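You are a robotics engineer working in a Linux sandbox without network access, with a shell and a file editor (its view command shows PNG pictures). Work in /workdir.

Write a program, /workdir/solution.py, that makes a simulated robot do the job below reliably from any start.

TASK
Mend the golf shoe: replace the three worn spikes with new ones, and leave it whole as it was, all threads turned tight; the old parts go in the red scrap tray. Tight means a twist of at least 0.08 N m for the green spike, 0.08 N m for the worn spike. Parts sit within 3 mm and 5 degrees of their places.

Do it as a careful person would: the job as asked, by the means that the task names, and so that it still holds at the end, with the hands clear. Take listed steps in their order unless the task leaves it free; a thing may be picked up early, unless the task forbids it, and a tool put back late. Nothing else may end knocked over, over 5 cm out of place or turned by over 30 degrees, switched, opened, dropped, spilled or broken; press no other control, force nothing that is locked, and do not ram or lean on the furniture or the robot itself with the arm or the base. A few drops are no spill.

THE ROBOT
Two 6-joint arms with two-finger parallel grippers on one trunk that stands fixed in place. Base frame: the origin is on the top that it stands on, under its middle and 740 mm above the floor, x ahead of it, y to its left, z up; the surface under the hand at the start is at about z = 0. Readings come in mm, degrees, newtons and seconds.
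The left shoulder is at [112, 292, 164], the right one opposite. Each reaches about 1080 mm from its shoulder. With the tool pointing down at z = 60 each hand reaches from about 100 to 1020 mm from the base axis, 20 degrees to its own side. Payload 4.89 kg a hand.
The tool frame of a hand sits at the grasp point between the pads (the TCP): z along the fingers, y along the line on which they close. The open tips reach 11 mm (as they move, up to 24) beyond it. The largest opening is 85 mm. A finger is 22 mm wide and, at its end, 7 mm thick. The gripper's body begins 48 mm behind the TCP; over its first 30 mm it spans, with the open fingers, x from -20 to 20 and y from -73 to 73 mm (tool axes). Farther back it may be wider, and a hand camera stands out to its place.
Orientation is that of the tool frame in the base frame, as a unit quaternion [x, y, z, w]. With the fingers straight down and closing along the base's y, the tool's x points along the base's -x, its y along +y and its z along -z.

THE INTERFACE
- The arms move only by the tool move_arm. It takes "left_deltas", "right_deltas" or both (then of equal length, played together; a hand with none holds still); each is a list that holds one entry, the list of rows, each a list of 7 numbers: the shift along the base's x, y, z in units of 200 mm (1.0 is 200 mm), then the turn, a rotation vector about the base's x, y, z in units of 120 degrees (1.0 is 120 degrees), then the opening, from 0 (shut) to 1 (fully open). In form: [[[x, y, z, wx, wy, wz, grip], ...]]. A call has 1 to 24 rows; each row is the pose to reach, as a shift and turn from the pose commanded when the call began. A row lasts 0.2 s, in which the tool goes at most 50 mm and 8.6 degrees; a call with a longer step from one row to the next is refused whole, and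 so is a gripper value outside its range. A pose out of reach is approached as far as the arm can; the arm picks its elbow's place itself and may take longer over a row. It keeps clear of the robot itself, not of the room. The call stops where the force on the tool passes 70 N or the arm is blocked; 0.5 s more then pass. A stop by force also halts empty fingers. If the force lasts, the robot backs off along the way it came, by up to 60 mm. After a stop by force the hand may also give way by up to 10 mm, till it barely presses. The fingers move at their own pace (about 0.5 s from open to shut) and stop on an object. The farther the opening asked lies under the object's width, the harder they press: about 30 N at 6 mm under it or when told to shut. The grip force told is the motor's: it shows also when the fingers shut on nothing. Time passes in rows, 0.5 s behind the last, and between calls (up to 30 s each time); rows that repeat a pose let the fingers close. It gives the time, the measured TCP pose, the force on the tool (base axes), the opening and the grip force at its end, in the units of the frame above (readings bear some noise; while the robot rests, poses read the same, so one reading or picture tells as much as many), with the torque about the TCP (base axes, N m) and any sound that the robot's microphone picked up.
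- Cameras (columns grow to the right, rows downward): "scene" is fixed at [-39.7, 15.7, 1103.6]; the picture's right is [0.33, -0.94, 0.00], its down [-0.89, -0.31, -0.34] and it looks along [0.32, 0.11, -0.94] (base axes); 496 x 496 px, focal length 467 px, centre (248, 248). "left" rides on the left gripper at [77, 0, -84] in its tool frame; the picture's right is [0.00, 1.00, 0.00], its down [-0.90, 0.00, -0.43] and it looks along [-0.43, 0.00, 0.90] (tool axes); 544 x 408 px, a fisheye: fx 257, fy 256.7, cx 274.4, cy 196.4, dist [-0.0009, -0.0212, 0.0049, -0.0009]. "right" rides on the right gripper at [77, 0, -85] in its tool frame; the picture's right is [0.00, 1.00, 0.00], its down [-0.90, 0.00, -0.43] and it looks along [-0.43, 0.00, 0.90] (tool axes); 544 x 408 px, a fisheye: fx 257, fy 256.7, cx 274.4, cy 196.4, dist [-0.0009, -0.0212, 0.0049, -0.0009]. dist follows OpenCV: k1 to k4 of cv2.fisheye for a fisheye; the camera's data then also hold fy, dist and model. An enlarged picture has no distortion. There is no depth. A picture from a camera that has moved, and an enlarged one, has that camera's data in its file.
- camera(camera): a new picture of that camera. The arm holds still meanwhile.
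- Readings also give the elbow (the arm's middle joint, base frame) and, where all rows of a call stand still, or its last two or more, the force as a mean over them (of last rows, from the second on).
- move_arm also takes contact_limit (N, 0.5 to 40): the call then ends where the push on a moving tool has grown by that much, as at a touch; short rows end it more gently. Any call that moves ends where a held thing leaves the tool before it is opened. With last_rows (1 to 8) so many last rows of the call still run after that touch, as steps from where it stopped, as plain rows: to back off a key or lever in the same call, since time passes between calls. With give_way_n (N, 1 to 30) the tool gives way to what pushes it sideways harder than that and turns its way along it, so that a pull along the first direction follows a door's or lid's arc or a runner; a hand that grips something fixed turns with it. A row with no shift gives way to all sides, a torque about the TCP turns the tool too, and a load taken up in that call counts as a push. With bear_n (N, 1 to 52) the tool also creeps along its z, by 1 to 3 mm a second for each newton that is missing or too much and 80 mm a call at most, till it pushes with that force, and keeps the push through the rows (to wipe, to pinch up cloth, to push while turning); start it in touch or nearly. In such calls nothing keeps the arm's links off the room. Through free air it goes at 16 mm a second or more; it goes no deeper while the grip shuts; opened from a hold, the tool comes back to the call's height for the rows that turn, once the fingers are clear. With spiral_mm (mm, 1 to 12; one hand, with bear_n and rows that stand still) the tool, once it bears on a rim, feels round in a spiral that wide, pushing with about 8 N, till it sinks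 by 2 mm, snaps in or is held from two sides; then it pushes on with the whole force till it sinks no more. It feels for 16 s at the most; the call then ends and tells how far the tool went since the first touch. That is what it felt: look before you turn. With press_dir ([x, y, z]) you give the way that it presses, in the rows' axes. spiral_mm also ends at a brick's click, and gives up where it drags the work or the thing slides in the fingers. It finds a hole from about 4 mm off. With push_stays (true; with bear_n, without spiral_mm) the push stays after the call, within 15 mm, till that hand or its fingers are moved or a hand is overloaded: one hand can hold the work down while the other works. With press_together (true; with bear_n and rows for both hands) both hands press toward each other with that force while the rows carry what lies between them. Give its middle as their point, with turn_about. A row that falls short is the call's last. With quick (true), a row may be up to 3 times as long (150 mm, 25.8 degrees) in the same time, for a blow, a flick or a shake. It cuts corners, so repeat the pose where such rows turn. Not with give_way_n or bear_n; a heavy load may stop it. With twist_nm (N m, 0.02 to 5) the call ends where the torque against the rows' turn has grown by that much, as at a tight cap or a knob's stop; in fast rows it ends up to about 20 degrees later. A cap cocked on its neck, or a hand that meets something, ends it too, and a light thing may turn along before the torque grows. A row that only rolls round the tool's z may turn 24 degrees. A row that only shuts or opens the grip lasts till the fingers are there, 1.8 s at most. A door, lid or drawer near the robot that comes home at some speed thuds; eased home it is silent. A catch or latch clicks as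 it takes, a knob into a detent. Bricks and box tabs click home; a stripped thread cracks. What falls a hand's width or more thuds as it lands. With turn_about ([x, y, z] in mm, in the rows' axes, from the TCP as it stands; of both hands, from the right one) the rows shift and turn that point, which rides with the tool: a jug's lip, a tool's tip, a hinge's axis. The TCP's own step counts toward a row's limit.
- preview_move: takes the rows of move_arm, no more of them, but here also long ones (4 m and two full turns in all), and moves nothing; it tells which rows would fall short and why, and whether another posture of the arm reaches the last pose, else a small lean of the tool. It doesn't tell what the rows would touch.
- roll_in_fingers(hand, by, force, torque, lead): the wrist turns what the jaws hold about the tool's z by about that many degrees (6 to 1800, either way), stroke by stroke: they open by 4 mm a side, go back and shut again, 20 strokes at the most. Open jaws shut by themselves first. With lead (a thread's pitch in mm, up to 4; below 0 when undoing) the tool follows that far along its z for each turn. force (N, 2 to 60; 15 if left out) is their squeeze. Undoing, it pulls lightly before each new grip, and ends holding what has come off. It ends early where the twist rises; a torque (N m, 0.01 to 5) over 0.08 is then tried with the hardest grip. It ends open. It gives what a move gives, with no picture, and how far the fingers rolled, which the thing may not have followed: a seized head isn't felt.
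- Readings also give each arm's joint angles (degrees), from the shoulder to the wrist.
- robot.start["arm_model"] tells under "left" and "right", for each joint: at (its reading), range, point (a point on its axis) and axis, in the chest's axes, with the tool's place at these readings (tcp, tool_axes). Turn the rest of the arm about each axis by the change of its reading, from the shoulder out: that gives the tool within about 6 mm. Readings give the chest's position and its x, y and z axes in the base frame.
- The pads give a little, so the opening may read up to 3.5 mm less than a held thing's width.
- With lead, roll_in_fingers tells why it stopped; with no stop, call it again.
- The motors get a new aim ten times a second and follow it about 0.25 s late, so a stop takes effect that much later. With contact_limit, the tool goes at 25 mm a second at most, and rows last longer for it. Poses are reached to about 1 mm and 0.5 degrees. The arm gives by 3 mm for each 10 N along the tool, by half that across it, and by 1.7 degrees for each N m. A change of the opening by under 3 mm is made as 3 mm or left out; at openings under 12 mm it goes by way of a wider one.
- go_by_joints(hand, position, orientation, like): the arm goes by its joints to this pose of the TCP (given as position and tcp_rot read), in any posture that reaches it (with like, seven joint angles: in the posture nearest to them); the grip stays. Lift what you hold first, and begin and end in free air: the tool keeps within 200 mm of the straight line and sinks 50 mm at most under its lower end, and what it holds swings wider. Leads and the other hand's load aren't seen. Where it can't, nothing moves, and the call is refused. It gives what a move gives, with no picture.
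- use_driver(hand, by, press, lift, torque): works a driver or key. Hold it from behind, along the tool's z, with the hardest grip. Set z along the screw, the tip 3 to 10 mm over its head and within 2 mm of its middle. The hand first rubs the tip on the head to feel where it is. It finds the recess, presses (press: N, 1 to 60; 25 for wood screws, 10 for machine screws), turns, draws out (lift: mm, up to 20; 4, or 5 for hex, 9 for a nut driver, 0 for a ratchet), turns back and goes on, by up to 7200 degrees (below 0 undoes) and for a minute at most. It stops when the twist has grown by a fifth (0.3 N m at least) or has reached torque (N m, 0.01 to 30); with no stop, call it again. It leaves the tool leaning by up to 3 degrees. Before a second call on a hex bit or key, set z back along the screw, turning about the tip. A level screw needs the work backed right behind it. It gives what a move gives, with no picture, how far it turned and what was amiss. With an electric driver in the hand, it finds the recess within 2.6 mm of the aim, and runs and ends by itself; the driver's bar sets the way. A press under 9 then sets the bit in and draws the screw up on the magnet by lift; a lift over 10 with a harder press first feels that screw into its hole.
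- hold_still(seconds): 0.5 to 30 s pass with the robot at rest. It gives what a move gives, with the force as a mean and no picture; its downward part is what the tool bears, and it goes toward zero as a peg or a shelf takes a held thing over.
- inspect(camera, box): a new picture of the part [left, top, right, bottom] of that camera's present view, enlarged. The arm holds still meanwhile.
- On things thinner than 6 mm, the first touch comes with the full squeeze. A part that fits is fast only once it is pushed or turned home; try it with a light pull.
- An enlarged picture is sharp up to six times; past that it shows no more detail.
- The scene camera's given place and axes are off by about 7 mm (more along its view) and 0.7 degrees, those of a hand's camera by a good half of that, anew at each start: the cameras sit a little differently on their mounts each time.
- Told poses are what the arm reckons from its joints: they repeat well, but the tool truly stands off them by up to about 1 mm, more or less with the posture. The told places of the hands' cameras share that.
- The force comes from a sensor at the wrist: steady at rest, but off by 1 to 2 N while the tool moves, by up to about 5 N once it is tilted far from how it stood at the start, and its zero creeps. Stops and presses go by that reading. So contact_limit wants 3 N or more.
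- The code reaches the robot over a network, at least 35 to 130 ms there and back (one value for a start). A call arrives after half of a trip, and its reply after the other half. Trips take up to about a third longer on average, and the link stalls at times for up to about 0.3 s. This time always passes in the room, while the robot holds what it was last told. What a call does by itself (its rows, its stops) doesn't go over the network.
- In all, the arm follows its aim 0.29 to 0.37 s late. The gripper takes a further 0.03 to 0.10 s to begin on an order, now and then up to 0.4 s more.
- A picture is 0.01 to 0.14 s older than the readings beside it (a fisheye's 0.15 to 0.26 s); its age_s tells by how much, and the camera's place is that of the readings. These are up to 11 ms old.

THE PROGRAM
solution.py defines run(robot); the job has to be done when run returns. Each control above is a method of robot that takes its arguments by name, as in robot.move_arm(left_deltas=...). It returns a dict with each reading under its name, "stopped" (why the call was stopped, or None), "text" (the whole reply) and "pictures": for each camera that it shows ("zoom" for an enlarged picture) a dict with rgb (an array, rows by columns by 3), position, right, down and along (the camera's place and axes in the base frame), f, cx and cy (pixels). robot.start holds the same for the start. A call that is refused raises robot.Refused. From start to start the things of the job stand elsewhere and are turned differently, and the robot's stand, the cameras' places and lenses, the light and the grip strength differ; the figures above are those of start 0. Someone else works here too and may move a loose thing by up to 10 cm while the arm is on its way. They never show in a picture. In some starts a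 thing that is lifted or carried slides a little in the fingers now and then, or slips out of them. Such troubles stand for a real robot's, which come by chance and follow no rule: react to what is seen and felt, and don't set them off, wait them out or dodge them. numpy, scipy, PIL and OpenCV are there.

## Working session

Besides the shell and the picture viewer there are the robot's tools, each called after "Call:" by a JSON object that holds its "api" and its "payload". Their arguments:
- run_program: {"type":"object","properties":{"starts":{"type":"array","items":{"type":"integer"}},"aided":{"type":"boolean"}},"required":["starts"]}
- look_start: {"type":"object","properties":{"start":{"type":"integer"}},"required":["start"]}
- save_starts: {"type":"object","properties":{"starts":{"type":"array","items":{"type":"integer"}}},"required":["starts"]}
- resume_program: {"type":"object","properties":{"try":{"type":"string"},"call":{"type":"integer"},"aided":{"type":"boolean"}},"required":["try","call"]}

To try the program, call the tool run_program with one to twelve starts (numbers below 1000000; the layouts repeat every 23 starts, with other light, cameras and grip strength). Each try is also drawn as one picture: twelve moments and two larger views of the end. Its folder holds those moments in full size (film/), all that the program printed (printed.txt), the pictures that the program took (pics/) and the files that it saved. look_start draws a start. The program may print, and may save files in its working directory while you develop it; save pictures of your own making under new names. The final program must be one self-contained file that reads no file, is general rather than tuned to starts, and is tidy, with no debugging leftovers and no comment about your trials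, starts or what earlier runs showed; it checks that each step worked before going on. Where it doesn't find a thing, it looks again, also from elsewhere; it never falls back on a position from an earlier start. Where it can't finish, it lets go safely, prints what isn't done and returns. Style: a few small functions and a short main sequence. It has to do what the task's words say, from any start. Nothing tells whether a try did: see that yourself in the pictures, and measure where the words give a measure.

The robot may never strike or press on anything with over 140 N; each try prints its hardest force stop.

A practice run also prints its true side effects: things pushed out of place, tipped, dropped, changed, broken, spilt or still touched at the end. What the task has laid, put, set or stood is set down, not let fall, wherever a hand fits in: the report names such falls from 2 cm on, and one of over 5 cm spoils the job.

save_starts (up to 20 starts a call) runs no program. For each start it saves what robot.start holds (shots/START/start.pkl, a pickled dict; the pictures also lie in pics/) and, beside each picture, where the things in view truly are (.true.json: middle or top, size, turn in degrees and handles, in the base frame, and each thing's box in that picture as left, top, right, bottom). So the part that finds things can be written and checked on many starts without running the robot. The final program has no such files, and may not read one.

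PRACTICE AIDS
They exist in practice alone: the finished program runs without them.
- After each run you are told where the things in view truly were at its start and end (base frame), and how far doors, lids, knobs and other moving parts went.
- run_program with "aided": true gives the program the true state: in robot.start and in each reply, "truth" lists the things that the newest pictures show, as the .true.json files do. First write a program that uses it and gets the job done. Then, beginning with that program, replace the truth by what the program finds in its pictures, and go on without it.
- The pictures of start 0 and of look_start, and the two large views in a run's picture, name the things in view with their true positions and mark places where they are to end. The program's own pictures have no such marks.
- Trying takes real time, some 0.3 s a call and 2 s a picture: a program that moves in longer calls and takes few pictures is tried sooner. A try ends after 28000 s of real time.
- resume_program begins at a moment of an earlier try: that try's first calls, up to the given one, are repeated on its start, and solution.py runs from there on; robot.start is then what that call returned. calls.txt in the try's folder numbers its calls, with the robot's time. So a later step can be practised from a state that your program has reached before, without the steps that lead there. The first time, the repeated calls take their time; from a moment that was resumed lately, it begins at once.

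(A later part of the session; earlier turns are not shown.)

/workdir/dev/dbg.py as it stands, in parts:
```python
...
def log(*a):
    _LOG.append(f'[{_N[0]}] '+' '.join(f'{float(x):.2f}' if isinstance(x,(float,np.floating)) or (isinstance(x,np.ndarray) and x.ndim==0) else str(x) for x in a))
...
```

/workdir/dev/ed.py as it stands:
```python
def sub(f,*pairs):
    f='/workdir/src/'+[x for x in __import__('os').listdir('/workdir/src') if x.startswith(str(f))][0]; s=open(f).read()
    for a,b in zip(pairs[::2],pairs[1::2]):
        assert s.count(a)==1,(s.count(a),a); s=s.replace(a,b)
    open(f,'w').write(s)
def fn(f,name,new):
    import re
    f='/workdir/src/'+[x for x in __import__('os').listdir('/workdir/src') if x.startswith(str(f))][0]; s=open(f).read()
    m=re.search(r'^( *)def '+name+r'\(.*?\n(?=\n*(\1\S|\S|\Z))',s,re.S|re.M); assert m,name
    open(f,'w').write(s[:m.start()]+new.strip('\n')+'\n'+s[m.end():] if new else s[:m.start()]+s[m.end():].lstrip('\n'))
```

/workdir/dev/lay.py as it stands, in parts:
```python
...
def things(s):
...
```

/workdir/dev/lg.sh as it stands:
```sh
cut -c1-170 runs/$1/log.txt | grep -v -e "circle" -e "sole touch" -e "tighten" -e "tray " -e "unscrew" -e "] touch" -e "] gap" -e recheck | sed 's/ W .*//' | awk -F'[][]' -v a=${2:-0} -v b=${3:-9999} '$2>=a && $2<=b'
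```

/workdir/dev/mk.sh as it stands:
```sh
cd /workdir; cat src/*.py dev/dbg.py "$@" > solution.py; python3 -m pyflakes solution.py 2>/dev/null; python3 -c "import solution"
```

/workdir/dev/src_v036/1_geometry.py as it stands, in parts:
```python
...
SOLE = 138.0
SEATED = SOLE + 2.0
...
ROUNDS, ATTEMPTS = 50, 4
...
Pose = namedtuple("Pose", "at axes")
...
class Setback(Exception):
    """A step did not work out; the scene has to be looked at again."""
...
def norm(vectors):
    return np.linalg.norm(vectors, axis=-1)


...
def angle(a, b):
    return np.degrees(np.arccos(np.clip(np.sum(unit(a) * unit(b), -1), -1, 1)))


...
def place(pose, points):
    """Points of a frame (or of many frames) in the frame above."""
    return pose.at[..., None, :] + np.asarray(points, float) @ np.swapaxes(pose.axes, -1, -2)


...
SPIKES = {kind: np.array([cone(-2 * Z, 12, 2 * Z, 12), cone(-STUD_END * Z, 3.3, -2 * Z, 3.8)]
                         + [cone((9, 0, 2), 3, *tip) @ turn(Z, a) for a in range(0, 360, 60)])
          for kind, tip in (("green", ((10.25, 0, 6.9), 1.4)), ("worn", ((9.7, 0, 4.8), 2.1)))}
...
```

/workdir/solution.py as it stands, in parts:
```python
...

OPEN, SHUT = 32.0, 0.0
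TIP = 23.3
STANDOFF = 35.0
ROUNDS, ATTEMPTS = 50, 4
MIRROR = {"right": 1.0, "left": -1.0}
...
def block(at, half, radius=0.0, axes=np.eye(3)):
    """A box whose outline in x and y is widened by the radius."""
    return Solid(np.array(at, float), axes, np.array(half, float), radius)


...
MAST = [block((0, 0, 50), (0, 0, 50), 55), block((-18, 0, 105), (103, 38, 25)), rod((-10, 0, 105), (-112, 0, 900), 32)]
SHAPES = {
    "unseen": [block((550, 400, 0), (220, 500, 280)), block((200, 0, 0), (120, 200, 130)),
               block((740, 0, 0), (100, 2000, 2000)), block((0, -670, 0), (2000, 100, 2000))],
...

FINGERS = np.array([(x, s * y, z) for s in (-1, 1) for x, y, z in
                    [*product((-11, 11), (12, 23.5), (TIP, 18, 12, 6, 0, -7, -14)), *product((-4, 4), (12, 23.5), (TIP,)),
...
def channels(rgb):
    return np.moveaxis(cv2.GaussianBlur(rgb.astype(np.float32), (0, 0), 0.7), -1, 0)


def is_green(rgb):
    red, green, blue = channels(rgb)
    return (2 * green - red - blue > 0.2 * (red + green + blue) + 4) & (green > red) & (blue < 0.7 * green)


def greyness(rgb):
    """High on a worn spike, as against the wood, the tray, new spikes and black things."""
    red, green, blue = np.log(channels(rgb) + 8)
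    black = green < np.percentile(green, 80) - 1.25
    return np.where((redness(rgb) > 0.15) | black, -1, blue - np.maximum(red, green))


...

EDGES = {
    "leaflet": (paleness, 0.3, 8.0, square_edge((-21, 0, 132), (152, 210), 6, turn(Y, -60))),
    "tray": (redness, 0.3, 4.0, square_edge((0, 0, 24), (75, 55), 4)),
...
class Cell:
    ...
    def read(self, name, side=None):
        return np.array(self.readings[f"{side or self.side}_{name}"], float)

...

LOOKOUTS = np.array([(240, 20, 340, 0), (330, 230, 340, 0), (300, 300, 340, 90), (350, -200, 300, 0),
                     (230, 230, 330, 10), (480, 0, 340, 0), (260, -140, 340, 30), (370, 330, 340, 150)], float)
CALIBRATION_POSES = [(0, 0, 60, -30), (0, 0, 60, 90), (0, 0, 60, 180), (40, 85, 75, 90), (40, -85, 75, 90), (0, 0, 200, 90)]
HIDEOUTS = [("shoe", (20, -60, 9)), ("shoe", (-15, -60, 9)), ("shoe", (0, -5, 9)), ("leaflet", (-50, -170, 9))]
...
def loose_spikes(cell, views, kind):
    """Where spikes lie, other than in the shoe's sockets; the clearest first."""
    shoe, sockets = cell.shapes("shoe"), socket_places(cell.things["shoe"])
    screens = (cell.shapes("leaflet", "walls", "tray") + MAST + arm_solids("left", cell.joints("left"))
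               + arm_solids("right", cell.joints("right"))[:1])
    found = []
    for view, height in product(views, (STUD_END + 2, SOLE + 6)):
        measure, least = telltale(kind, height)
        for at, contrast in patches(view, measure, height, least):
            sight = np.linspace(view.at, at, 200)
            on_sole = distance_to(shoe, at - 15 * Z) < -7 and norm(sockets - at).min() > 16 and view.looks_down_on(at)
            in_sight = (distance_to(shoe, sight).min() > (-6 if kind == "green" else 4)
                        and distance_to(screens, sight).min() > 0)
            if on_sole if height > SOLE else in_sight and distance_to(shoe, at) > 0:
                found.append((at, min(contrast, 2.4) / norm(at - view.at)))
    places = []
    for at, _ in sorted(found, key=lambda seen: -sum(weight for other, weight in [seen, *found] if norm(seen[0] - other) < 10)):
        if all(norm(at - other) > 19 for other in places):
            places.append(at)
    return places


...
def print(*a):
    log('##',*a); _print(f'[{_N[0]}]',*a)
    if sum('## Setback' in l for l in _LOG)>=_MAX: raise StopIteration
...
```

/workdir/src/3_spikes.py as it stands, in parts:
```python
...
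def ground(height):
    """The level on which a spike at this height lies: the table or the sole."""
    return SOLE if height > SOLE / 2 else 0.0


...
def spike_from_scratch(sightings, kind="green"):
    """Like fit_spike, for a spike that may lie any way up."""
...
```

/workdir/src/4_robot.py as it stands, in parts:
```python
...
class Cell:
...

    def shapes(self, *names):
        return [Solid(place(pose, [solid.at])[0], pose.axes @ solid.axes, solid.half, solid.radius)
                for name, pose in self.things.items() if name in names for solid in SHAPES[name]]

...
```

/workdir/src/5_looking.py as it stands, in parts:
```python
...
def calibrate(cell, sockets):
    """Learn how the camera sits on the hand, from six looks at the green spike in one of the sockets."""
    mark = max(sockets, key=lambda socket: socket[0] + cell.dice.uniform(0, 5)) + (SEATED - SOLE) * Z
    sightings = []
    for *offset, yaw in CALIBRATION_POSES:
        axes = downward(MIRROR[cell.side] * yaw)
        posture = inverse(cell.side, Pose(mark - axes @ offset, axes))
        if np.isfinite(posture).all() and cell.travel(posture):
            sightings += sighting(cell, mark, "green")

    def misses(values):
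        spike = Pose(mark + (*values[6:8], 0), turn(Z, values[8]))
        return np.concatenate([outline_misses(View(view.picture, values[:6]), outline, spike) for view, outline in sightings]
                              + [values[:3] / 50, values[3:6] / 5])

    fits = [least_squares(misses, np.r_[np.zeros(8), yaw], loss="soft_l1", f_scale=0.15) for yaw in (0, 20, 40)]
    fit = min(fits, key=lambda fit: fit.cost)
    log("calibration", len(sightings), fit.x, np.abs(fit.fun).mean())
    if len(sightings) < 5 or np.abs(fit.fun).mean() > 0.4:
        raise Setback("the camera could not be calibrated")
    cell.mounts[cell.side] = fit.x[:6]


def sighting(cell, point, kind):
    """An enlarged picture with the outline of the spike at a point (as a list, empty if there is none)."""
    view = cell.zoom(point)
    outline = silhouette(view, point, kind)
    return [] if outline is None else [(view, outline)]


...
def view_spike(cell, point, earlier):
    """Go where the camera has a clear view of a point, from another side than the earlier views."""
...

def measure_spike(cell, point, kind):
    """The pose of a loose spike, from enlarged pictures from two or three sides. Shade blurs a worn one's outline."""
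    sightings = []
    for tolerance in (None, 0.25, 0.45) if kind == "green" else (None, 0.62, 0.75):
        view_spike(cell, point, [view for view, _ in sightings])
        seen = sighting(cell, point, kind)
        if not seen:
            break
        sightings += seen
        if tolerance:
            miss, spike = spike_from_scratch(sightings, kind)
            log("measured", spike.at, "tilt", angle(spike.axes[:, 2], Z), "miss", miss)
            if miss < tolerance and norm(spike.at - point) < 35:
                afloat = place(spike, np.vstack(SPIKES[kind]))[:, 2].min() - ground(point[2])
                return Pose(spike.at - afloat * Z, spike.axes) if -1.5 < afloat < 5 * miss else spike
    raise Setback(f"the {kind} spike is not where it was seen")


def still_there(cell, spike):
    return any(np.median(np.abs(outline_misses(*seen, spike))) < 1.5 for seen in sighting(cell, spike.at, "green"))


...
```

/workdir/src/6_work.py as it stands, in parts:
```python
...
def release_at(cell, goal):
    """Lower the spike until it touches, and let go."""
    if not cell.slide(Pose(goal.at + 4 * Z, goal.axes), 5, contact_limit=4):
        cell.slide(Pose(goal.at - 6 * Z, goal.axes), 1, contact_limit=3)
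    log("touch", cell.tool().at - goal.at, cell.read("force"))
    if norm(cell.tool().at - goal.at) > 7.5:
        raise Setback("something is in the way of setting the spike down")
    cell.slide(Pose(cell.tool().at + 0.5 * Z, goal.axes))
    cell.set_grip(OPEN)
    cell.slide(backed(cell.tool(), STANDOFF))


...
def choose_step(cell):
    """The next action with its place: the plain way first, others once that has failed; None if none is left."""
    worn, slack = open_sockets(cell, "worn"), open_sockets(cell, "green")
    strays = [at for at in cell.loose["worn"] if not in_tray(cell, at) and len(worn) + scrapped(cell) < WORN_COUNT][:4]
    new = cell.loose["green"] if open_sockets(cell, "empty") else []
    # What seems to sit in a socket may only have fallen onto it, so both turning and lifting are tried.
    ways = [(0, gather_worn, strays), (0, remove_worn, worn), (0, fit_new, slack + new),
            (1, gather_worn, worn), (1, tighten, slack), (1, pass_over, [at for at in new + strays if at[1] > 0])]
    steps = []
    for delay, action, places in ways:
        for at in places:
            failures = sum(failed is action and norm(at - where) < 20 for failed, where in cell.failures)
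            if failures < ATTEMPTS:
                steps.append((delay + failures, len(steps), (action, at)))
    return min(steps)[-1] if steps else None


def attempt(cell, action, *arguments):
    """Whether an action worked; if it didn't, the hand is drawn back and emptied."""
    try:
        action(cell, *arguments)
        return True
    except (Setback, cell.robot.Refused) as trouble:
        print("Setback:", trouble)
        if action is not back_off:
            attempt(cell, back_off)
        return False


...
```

View /workdir/dev/a.png

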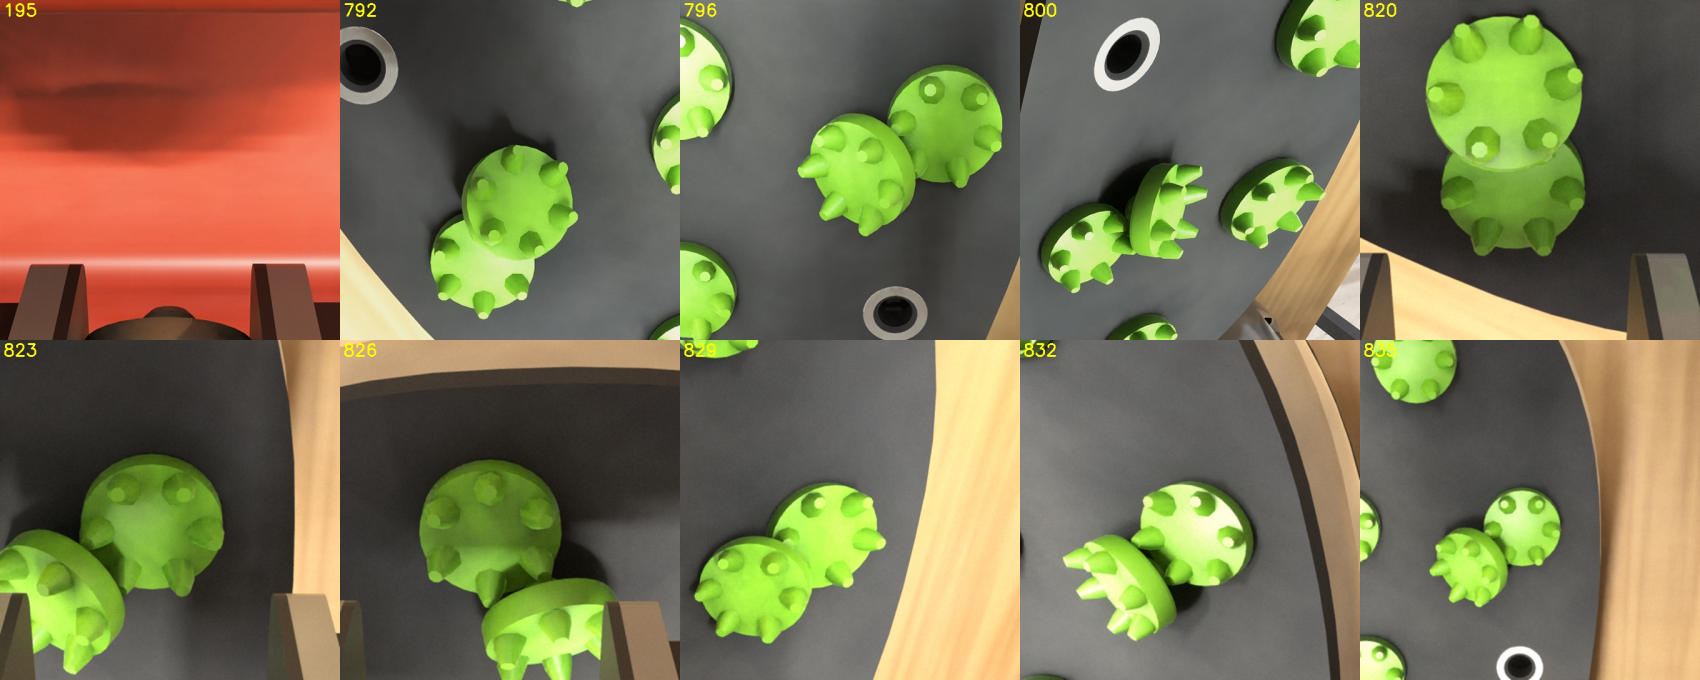

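```bash
cd /workdir && python3 - <<'E'
import sys; sys.path.insert(0,'dev')
from ed import *
fn(5,'measure_spike','''
def measure_spike(cell, point, kind):
    """The pose of a loose spike, from enlarged pictures taken from two or three sides."""
    # Shade blurs a worn spike's outline, and a neighbour may merge with a new one's.
    lenient = kind == "worn" or any(norm(point - where) < 20 for _, where in cell.failures)
    sightings = []
    for tolerance in (None, 0.62, 0.75) if lenient else (None, 0.25, 0.45):
        view_spike(cell, point, [view for view, _ in sightings])
        seen = sighting(cell, point, kind)
        if not seen:
            break
        sightings += seen
        if tolerance:
            miss, spike = spike_from_scratch(sightings, kind)
            log("measured", spike.at, "tilt", angle(spike.axes[:, 2], Z), "miss", miss)
            if miss < tolerance and norm(spike.at - point) < 35:
                lowest = place(spike, np.vstack(SPIKES[kind]))[:, 2].min()
                afloat = max(lowest - ground(point[2]), min(lowest, 0))
                return Pose(spike.at - afloat * Z, spike.axes) if afloat < 4 * tolerance else spike
    raise Setback(f"the {kind} spike is not where it was seen")
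''')
sub(6,'Pose(goal.at + 4 * Z, goal.axes), 5, contact_limit=4','Pose(goal.at + 4 * Z, goal.axes), 5, contact_limit=6')
E
sh dev/mk.sh
```

```text
(no output)
```

Call:
{"api": "resume_program", "payload": {"try": "040_start119", "call": 801}}

```text
start 119: the program ran to its end; ended at 2112 s after 119 calls; force stops 0; side effects: none; picture: runs/041_start119/film.png
truly, at the start (base frame, mm): green spike middle [255.0, -6.0, 141.0], turned -90.0 degrees; green spike middle [381.0, 465.0, 8.0], turned -117.0 degrees; green spike middle [352.0, 179.0, 8.0], turned 54.0 degrees; green spike middle [207.0, 116.0, 141.0], turned -90.0 degrees; green spike middle [259.0, 166.0, 141.0], turned -90.0 degrees; green spike middle [251.0, 302.0, 8.0], turned -50.0 degrees; green spike middle [228.0, 216.0, 141.0], turned -90.0 degrees; worn spike middle [215.0, -6.0, 141.0], turned -90.0 degrees; worn spike middle [258.0, 116.0, 141.0], turned -90.0 degrees; worn spike middle [202.0, 166.0, 141.0], turned -90.0 degrees; red scrap tray top [310.0, -170.0, 4.0], turned -90.0 degrees; leaflet middle [558.0, 461.0, 133.0], turned -104.0 degrees
truly, at the end (base frame, mm): green spike middle [255.0, -6.0, 141.0], turned -90.0 degrees; green spike middle [202.0, 166.0, 141.0], turned -73.0 degrees; green spike middle [243.0, 155.0, 147.0], turned 41.0 degrees; green spike middle [207.0, 116.0, 141.0], turned -90.0 degrees; green spike middle [259.0, 166.0, 141.0], turned -90.0 degrees; green spike middle [215.0, -6.0, 141.0], turned 34.0 degrees; green spike middle [228.0, 216.0, 141.0], turned -90.0 degrees; worn spike middle [310.0, -209.0, 12.0], turned -135.0 degrees; worn spike middle [310.0, -128.0, 12.0], turned -56.0 degrees; worn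 spike middle [321.0, -169.0, 12.0], turned -153.0 degrees; red scrap tray top [310.0, -170.0, 4.0], turned -90.0 degrees; red scrap tray middle [310.0, -170.0, 13.0], turned -90.0 degrees
[32] Setback: the camera could not be calibrated
[60] Setback: the camera could not be calibrated
[88] Setback: the camera could not be calibrated
[116] Setback: the camera could not be calibrated
[119] Not done: 3 worn spikes are not in the tray; 7 sockets lack a tight new spike
```

```bash
cd /workdir && sh dev/lg.sh 041_start119 | grep -v -e survey -e carry | head -30
```

```text
[32] calibration 6 [ 0.8  3.5  9.3  1.2  1.   0.6 -5.7 -2.1 47. ] 4.50
[32] ## Setback: the camera could not be calibrated
[60] calibration 6 [-0.4  3.7  9.5  1.2  1.2  0.7 -5.2 -2.  40.7] 4.49
[60] ## Setback: the camera could not be calibrated
[88] calibration 6 [  1.9   3.2   9.4   1.    0.6   0.5  -6.   -2.  -11.5] 4.48
[88] ## Setback: the camera could not be calibrated
[116] calibration 6 [ 2.1  2.7  9.4  0.8  0.4  0.5 -5.  -1.3 -4.8] 4.54
[116] ## Setback: the camera could not be calibrated
[119] ## Not done: 3 worn spikes are not in the tray; 7 sockets lack a tight new spike
[119] cpu 25.06
```

```bash
cd /workdir && python3 - <<'E'
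import sys; sys.path.insert(0,'dev')
from ed import *
sub(4,'''    def shapes(self, *names):''','''    def failed_at(self, point):
        """The actions that have failed at a place, once for each time."""
        return [action for action, where in self.failures if norm(point - where) < 20]

    def shapes(self, *names):''')
sub(5,'''    mark = max(sockets, key=lambda socket: socket[0] + cell.dice.uniform(0, 5)) + (SEATED - SOLE) * Z
''','''    mark = min(sockets, key=lambda socket: (len(cell.failed_at(socket)), -socket[0])) + (SEATED - SOLE) * Z
''','''        raise Setback("the camera could not be calibrated")''','''        cell.failures.append((calibrate, mark))
        raise Setback("the camera could not be calibrated")''',
'any(norm(point - where) < 20 for _, where in cell.failures)','cell.failed_at(point)')
sub(6,'''    steps = []
    for delay, action, places in ways:
        for at in places:
            failures = sum(failed is action and norm(at - where) < 20 for failed, where in cell.failures)
            if failures < ATTEMPTS:
                steps.append((delay + failures, len(steps), (action, at)))
    return min(steps)[-1] if steps else None
''','''    steps = []
    for delay, action, places in ways:
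        for at in places:
            failures = cell.failed_at(at).count(action)
            if failures < ATTEMPTS:
                steps.append((delay + failures, len(steps), (action, at)))
    return min(steps)[-1] if steps else None
''','except (Setback, cell.robot.Refused) as trouble','except (Setback, cell.robot.Refused, ValueError, cv2.error) as trouble')
E
sh dev/mk.sh
```

```text
(no output)
```

Call:
{"api": "resume_program", "payload": {"try": "040_start119", "call": 801}}

```text
start 119: the program ran to its end; ended at 2213 s after 146 calls; force stops 0; side effects: none; picture: runs/042_start119/film.png
truly, at the start (base frame, mm): green spike middle [255.0, -6.0, 141.0], turned -90.0 degrees; green spike middle [381.0, 465.0, 8.0], turned -117.0 degrees; green spike middle [352.0, 179.0, 8.0], turned 54.0 degrees; green spike middle [207.0, 116.0, 141.0], turned -90.0 degrees; green spike middle [259.0, 166.0, 141.0], turned -90.0 degrees; green spike middle [251.0, 302.0, 8.0], turned -50.0 degrees; green spike middle [228.0, 216.0, 141.0], turned -90.0 degrees; worn spike middle [215.0, -6.0, 141.0], turned -90.0 degrees; worn spike middle [258.0, 116.0, 141.0], turned -90.0 degrees; worn spike middle [202.0, 166.0, 141.0], turned -90.0 degrees; red scrap tray top [310.0, -170.0, 4.0], turned -90.0 degrees; leaflet middle [558.0, 461.0, 133.0], turned -104.0 degrees
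truly, at the end (base frame, mm): green spike middle [255.0, -6.0, 141.0], turned -90.0 degrees; green spike middle [202.0, 166.0, 141.0], turned -73.0 degrees; green spike middle [258.0, 116.0, 141.0], turned -111.0 degrees; green spike middle [207.0, 116.0, 141.0], turned -90.0 degrees; green spike middle [259.0, 166.0, 141.0], turned -90.0 degrees; green spike middle [215.0, -6.0, 141.0], turned 34.0 degrees; green spike middle [228.0, 216.0, 141.0], turned -90.0 degrees; worn spike middle [310.0, -209.0, 12.0], turned -135.0 degrees; worn spike middle [310.0, -128.0, 12.0], turned -56.0 degrees; worn spike middle [321.0, -169.0, 12.0], turned -153.0 degrees; red scrap tray top [310.0, -170.0, 4.0], turned -90.0 degrees; red scrap tray middle [310.0, -170.0, 13.0], turned -90.0 degrees
[32] Setback: the camera could not be calibrated
[146] The shoe is mended.
```

```bash
cd /workdir && sh dev/lg.sh 042_start119 | grep -v -e survey -e carry | head -30
```

```text
[32] calibration 6 [ 2.3  3.1  8.9  0.9  0.3  0.2 -4.5 -1.7  1.5] 4.50
[32] ## Setback: the camera could not be calibrated
[60] calibration 6 [2.9 2.9 3.4 0.3 0.  0.2 1.4 2.9 0. ] 0.08
[81] measured [242.9 155.7 148.3] tilt 151.01 miss 0.66
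[85] measured [243.4 155.7 146.3] tilt 33.56 miss 0.56
[87] grasp [ 4.  -0.  21.8] pitch 0.00 skew 0.00 tilt 33.56
[101] held [ 4.3 -0.1 21.8] [  2.7   0.  -56.9] miss 0.05
[105] insert [ 0.3  0.2 -1. ] [ 2.3  0.9 -1.4]
[108] sunk -1.70 tips 1.80 pull True 0.00 [-0.6  1.   0.9]
[146] ## The shoe is mended.
[146] cpu 37.09
```

```bash
cd /workdir && python3 - <<'E'
import sys; sys.path.insert(0,'dev')
from ed import *
sub(6,'''        if action is not back_off:
            attempt(cell, back_off)
        return False
''','''    for _ in range(ATTEMPTS):
        if action is back_off or attempt(cell, back_off):
            break
    return False
''')
E
cat > dev/x6.py <<'E'
_pit=put_in_tray; _off=[(85,0,0),(42,10,0),(20,-60,0)]
def put_in_tray(c,held):
    if _off: t=c.things['tray']; c.things['tray']=Pose(t.at+_off.pop(0),t.axes)
    _pit(c,held)
def fit_new(c,p): raise StopIteration
E
sh dev/mk.sh dev/x6.py
```

```text
(no output)
```

Call:
{"api": "resume_program", "payload": {"try": "036_start118", "call": 3}}

```text
start 118: the program ran to its end; ended at 925 s after 353 calls; force stops 0; side effects: none; picture: runs/043_start118/film.png
truly, at the start (base frame, mm): green spike middle [255.0, -106.0, 141.0], turned -90.0 degrees; green spike middle [199.0, 301.0, 8.0], turned 119.0 degrees; green spike middle [321.0, 167.0, 8.0], turned -171.0 degrees; green spike middle [207.0, 16.0, 141.0], turned -90.0 degrees; green spike middle [259.0, 66.0, 141.0], turned -90.0 degrees; green spike middle [179.0, 223.0, 8.0], turned 108.0 degrees; green spike middle [228.0, 116.0, 141.0], turned -90.0 degrees; worn spike middle [215.0, -106.0, 141.0], turned -90.0 degrees; worn spike middle [258.0, 16.0, 141.0], turned -90.0 degrees; worn spike middle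 [202.0, 66.0, 141.0], turned -90.0 degrees; red scrap tray top [310.0, -270.0, 4.0], turned -90.0 degrees; leaflet middle [502.0, 400.0, 133.0], turned -104.0 degrees; red scrap tray middle [310.0, -270.0, 13.0], turned -90.0 degrees; spike holder middle [300.0, 270.0, 9.0], turned -90.0 degrees
truly, at the end (base frame, mm): green spike middle [255.0, -106.0, 141.0], turned -90.0 degrees; green spike middle [199.0, 301.0, 8.0], turned 119.0 degrees; green spike middle [321.0, 167.0, 8.0], turned -171.0 degrees; green spike middle [207.0, 16.0, 141.0], turned -90.0 degrees; green spike middle [259.0, 66.0, 141.0], turned -90.0 degrees; green spike middle [179.0, 223.0, 8.0], turned 108.0 degrees; green spike middle [228.0, 116.0, 141.0], turned -90.0 degrees; worn spike middle [310.0, -309.0, 12.0], turned -135.0 degrees; worn spike middle [311.0, -225.0, 12.0], turned -164.0 degrees; worn spike middle [324.0, -269.0, 12.0], turned 135.0 degrees; red scrap tray top [311.0, -270.0, 4.0], turned -90.0 degrees; red scrap tray middle [311.0, -270.0, 13.0], turned -90.0 degrees
[134] Setback: something is in the way of setting the spike down
[213] Setback: something is in the way of setting the spike down
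```

```bash
cd /workdir && sh dev/mk.sh; cut -c1-130 runs/043_start118/log.txt | grep -v -e circle -e sole.touch -e carry -e unscrew
```

```text
[32] calibration 6 [ 3.2 -2.7  4.  -0.  -0.1 -0.2 -1.8  3.2  0.1] 0.12
[45] survey 4 ggwwggw [] G [324. 166.   9.] [180. 222.   9.] [202. 300.   9.] W
[63] put down [ 409.9 -268.9    4. ] lean 0.00 tilt 0.00 drop 0.00
[64] tray 0.00 -0.03
[92] survey 4 ggewggw [] G [322. 166.   9.] [200. 300.   9.] [180. 222.   9.] W
[95] put down [ 324.  -268.9    4. ] lean 0.00 tilt 0.00 drop 0.00
[96] tray 1.00 0.59
[98] touch [ 0.4 -0.1  1.5] [0.1 0.2 1.6]
[115] survey 4 ggewggw [] G [322. 166.   9.] [200. 300.   9.] [180. 222.   9.] W
[132] put down [ 351.7 -239.7    4. ] lean 0.00 tilt 0.00 drop 0.00
[133] tray 1.00 0.37
[134] touch [ 0.2 -0.1 17.6] [0.2 0.4 2. ]
[134] ## Setback: something is in the way of setting the spike down
[139] put down [ 420. -120.    0.] lean 0.00 tilt 0.00 drop 0.00
[141] touch [-0.1 -0.4  1.5] [0.  0.6 1.3]
[191] survey 12 ggeeggw [] G [322. 168.   9.] [180. 222.   9.] [202. 300.   9.] W [ 420. -122.    9.]
[198] measured [ 420.5 -120.4   10.4] tilt 14.47 miss 0.40
[200] grasp [-0.   0.  21.8] pitch 0.00 skew 0.00 tilt 14.47
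[205] gap 24.20 [0.1 0.5 1. ]
[211] put down [ 344.7 -327.9    4. ] lean 0.00 tilt 0.00 drop 0.00
[212] tray 1.00 0.58
[213] touch [ 0.5  0.3 16.4] [0.4 0.1 2.7]
[213] ## Setback: something is in the way of setting the spike down
[220] put down [460. -60.   0.] lean 0.00 tilt 0.00 drop 0.00
[222] touch [ 0.3 -0.3  3.3] [0.4 0.3 1.7]
[273] survey 12 ggeeggw [] G [322. 166.   9.] [180. 222.   9.] [200. 300.   9.] W [458. -62.   9.] [378. 218.   9.]
[280] measured [459.9 -63.1  10.1] tilt 14.40 miss 0.39
[282] grasp [ 0.   0.  21.8] pitch 0.00 skew 0.00 tilt 14.40
[287] gap 24.20 [-0.5 -0.7  1.3]
[293] put down [ 311.  -228.3    4. ] lean 0.00 tilt 0.00 drop 0.00
[294] tray 1.00 0.35
[296] touch [0.3 0.2 3.1] [0.6 0.  1.2]
[314] survey 4 ggeeggw [] G [322. 166.   9.] [180. 222.   9.] [200. 300.   9.] W
[332] put down [ 310.1 -309.     4. ] lean 0.00 tilt 0.00 drop 0.00
[333] tray 1.00 0.48
[335] touch [-0.   0.1  1.5] [0.7 0.1 1. ]
[353] survey 4 ggeegge [] G [324. 166.   9.] [180. 222.   9.] [200. 300.   9.] W
[353] cpu 170.36
```

```bash
cd /workdir && cat > dev/final.py <<'E'
import glob,re,ast,builtins,collections
s=''.join(open(f).read() for f in sorted(glob.glob('/workdir/src/*.py')))
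s='\n'.join(l for l in s.split('\n') if not re.match(r'\s*(log\(|if self.holding\(\) and stops: log|global LAST)',l)).rstrip()+'\n'
open('/workdir/solution.py','w').write(s)
t=ast.parse(s); names=collections.Counter(re.findall(r'\w+',s))
print('lines',s.count('\n'),'longest',max(map(len,s.split('\n'))),[i+1 for i,l in enumerate(s.split('\n')) if len(l)>125])
print('leftovers',re.findall(r'(?<![.\w])log\(|LAST|open\(|truth|pickle',s))
defs=[n.name for n in ast.walk(t) if isinstance(n,(ast.FunctionDef,ast.ClassDef))]+[n.id for n in ast.walk(t) if isinstance(n,ast.Name) and isinstance(n.ctx,ast.Store)]+[a.asname or a.name for n in t.body if isinstance(n,(ast.Import,ast.ImportFrom)) for a in n.names]+[a.arg for n in ast.walk(t) if isinstance(n,ast.arguments) for a in n.args+[x for x in (n.vararg,n.kwarg) if x]]
print('used once',[d for d in set(defs) if names[d]<2])
print('undefined',{n.id for n in ast.walk(t) if isinstance(n,ast.Name)}-set(defs)-set(dir(builtins)))
for f in ast.walk(t):
    if isinstance(f,ast.FunctionDef):
        st={n.id for n in ast.walk(f) if isinstance(n,ast.Name) and isinstance(n.ctx,ast.Store)}|{a.arg for a in f.args.args}; ld={n.id for n in ast.walk(f) if isinstance(n,ast.Name) and isinstance(n.ctx,ast.Load)}
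        if st-ld-{'_'}: print(f.name,st-ld-{'_'})
E
python3 dev/final.py; python3 -c "import solution"; awk 'length>125{print NR": "$0}' solution.py; sed -n '/the job$/,$p' solution.py
```

```text
lines 1204 longest 128 [146, 809]
leftovers []
used once ['run']
undefined {'trouble'}
warmth {'green'}
146:     "shoe": [block((0, -17, 111), (0, 0, 27), 50), block((3, -65, 106), (0, 15, 32), 54), block((3, -60, 72), (0, 30, 14), 38),
809:     for at, _ in sorted(found, key=lambda seen: -sum(weight for other, weight in [seen, *found] if norm(seen[0] - other) < 10)):
# ---------------------------------------------------------------- the job

def still_to_do(cell):
    """What the last look showed to be missing."""
    counts = {"worn spikes are in the shoe": cell.sockets.count("worn"),
              "worn spikes are not in the tray": WORN_COUNT - scrapped(cell),
              "sockets lack a tight new spike": len(SOCKETS) - len(cell.tight)}
    return [f"{count} {what}" for what, count in counts.items() if count > 0]


def remove_worn(cell, socket):
    unscrew(cell, socket)
    put_in_tray(cell, SQUARELY)


def gather_worn(cell, point):
    put_in_tray(cell, pick_up(cell, point, "worn"))


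def fit_new(cell, point):
    """Screw a loose new spike into the nearest empty socket; one that can't be taken squarely is set aside first."""
    held = pick_up(cell, point, "green")
    socket = min(open_sockets(cell, "empty"), key=lambda socket: norm(socket - point), default=None)
    if socket is None or not is_square(held):
        put_aside(cell, held)
    else:
        start_thread(cell, socket, held)
        tighten(cell, socket)


def pass_over(cell, point):
    """Let the left arm bring a loose spike to where the right one can take it."""
    kind = "green" if any(at is point for at in cell.loose["green"]) else "worn"
    cell.use("left")
    if not cell.mounts["left"].any():
        calibrate(cell, socket_places(cell.things["shoe"])[list(cell.tight)])
    put_aside(cell, pick_up(cell, point, kind))


def open_sockets(cell, state):
    """The places of the sockets in this state that still need work."""
    places = socket_places(cell.things["shoe"])
    return [places[i] for i, seen in enumerate(cell.sockets) if seen == state and i not in cell.tight]


def choose_step(cell):
    """The next action with its place: the plain way first, others once that has failed; None if none is left."""
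    worn, slack = open_sockets(cell, "worn"), open_sockets(cell, "green")
    strays = [at for at in cell.loose["worn"] if not in_tray(cell, at) and len(worn) + scrapped(cell) < WORN_COUNT][:4]
    new = cell.loose["green"] if open_sockets(cell, "empty") else []
    # What seems to sit in a socket may only have fallen onto it, so both turning and lifting are tried.
    ways = [(0, gather_worn, strays), (0, remove_worn, worn), (0, fit_new, slack + new),
            (1, gather_worn, worn), (1, tighten, slack), (1, pass_over, [at for at in new + strays if at[1] > 0])]
    steps = []
    for delay, action, places in ways:
        for at in places:
            failures = cell.failed_at(at).count(action)
            if failures < ATTEMPTS:
                steps.append((delay + failures, len(steps), (action, at)))
    return min(steps)[-1] if steps else None


def attempt(cell, action, *arguments):
    """Whether an action worked; if it didn't, the hand is drawn back and emptied."""
    try:
        action(cell, *arguments)
        return True
    except (Setback, cell.robot.Refused, ValueError, cv2.error) as trouble:
        print("Setback:", trouble)
    for _ in range(ATTEMPTS):
        if action is back_off or attempt(cell, back_off):
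            break
    return False


def run(robot):
    cell, idle = Cell(robot), 0
    for _ in range(ROUNDS):
        step = attempt(cell, survey) and choose_step(cell)
        idle = 0 if step else idle + 1
        if not still_to_do(cell) or idle == ATTEMPTS:
            break
        if step and not attempt(cell, *step):
            cell.failures.append(step)
    attempt(cell, Cell.travel, RAISED[cell.side])
    print("Not done: " + "; ".join(still_to_do(cell)) if still_to_do(cell) else "The shoe is mended.")
```

```bash
cd /workdir && python3 - <<'E'
import sys; sys.path.insert(0,'dev')
from ed import *
sub(1,'''    "shoe": [block((0, -17, 111), (0, 0, 27), 50), block((3, -65, 106), (0, 15, 32), 54), block((3, -60, 72), (0, 30, 14), 38),
             block((7, -155, 90), (0, 63, 48), 45), block((7, -180, 21), (0, 38, 21), 45), block((0, -182, 4), (53, 85, 4))],
''','''    "shoe": [block((0, -17, 111), (0, 0, 27), 50), block((3, -65, 106), (0, 15, 32), 54),
             block((3, -60, 72), (0, 30, 14), 38), block((7, -155, 90), (0, 63, 48), 45),
             block((7, -180, 21), (0, 38, 21), 45), block((0, -182, 4), (53, 85, 4))],
''','''SHAPES = {
''','''# Each thing's shape in its own frame. "unseen" is kept clear of until the leaflet has been found.
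SHAPES = {
''','''FINGERS = np.array(''','''# Points on the open fingers and balls (x, y, z, radius) that cover the hand, in the tool frame.
FINGERS = np.array(''','''OPEN, SHUT = 32.0, 0.0
TIP = 23.3
STANDOFF = 35.0
''','''OPEN, SHUT = 32.0, 0.0
TIP = 23.3  # from the TCP to the fingertips
STANDOFF = 35.0  # the last, straight part of a way
''')
sub(2,'''    red, green, blue = np.log(channels(rgb) + 8)
    return np.where(is_green(rgb), -1, red - blue)''','''    red, _, blue = np.log(channels(rgb) + 8)
    return np.where(is_green(rgb), -1, red - blue)''','''EDGES = {
''','''# For each thing: the measure that drops across its edges, by how much, the step of the search, and the edges.
EDGES = {
''')
sub(5,'''    places = []
    for at, _ in sorted(found, key=lambda seen: -sum(weight for other, weight in [seen, *found] if norm(seen[0] - other) < 10)):
''','''
    def support(seen):
        return sum(weight for other, weight in [seen, *found] if norm(seen[0] - other) < 10)

    places = []
    for at, _ in sorted(found, key=support, reverse=True):
''','''LOOKOUTS = np.array(''','''# Tool poses (x, y, z, yaw) from which the hand's camera overlooks the table.
LOOKOUTS = np.array(''','''CALIBRATION_POSES = [''','''# The mark's place in the tool frame, and the tool's yaw.
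CALIBRATION_POSES = [''')
E
python3 dev/final.py; python3 -c "import solution"; md5sum solution.py
```

```text
lines 1214 longest 125 []
leftovers []
used once ['run']
undefined {'trouble'}
0e5aaa8d4989f2d3596138ef49d2635b  solution.py
```

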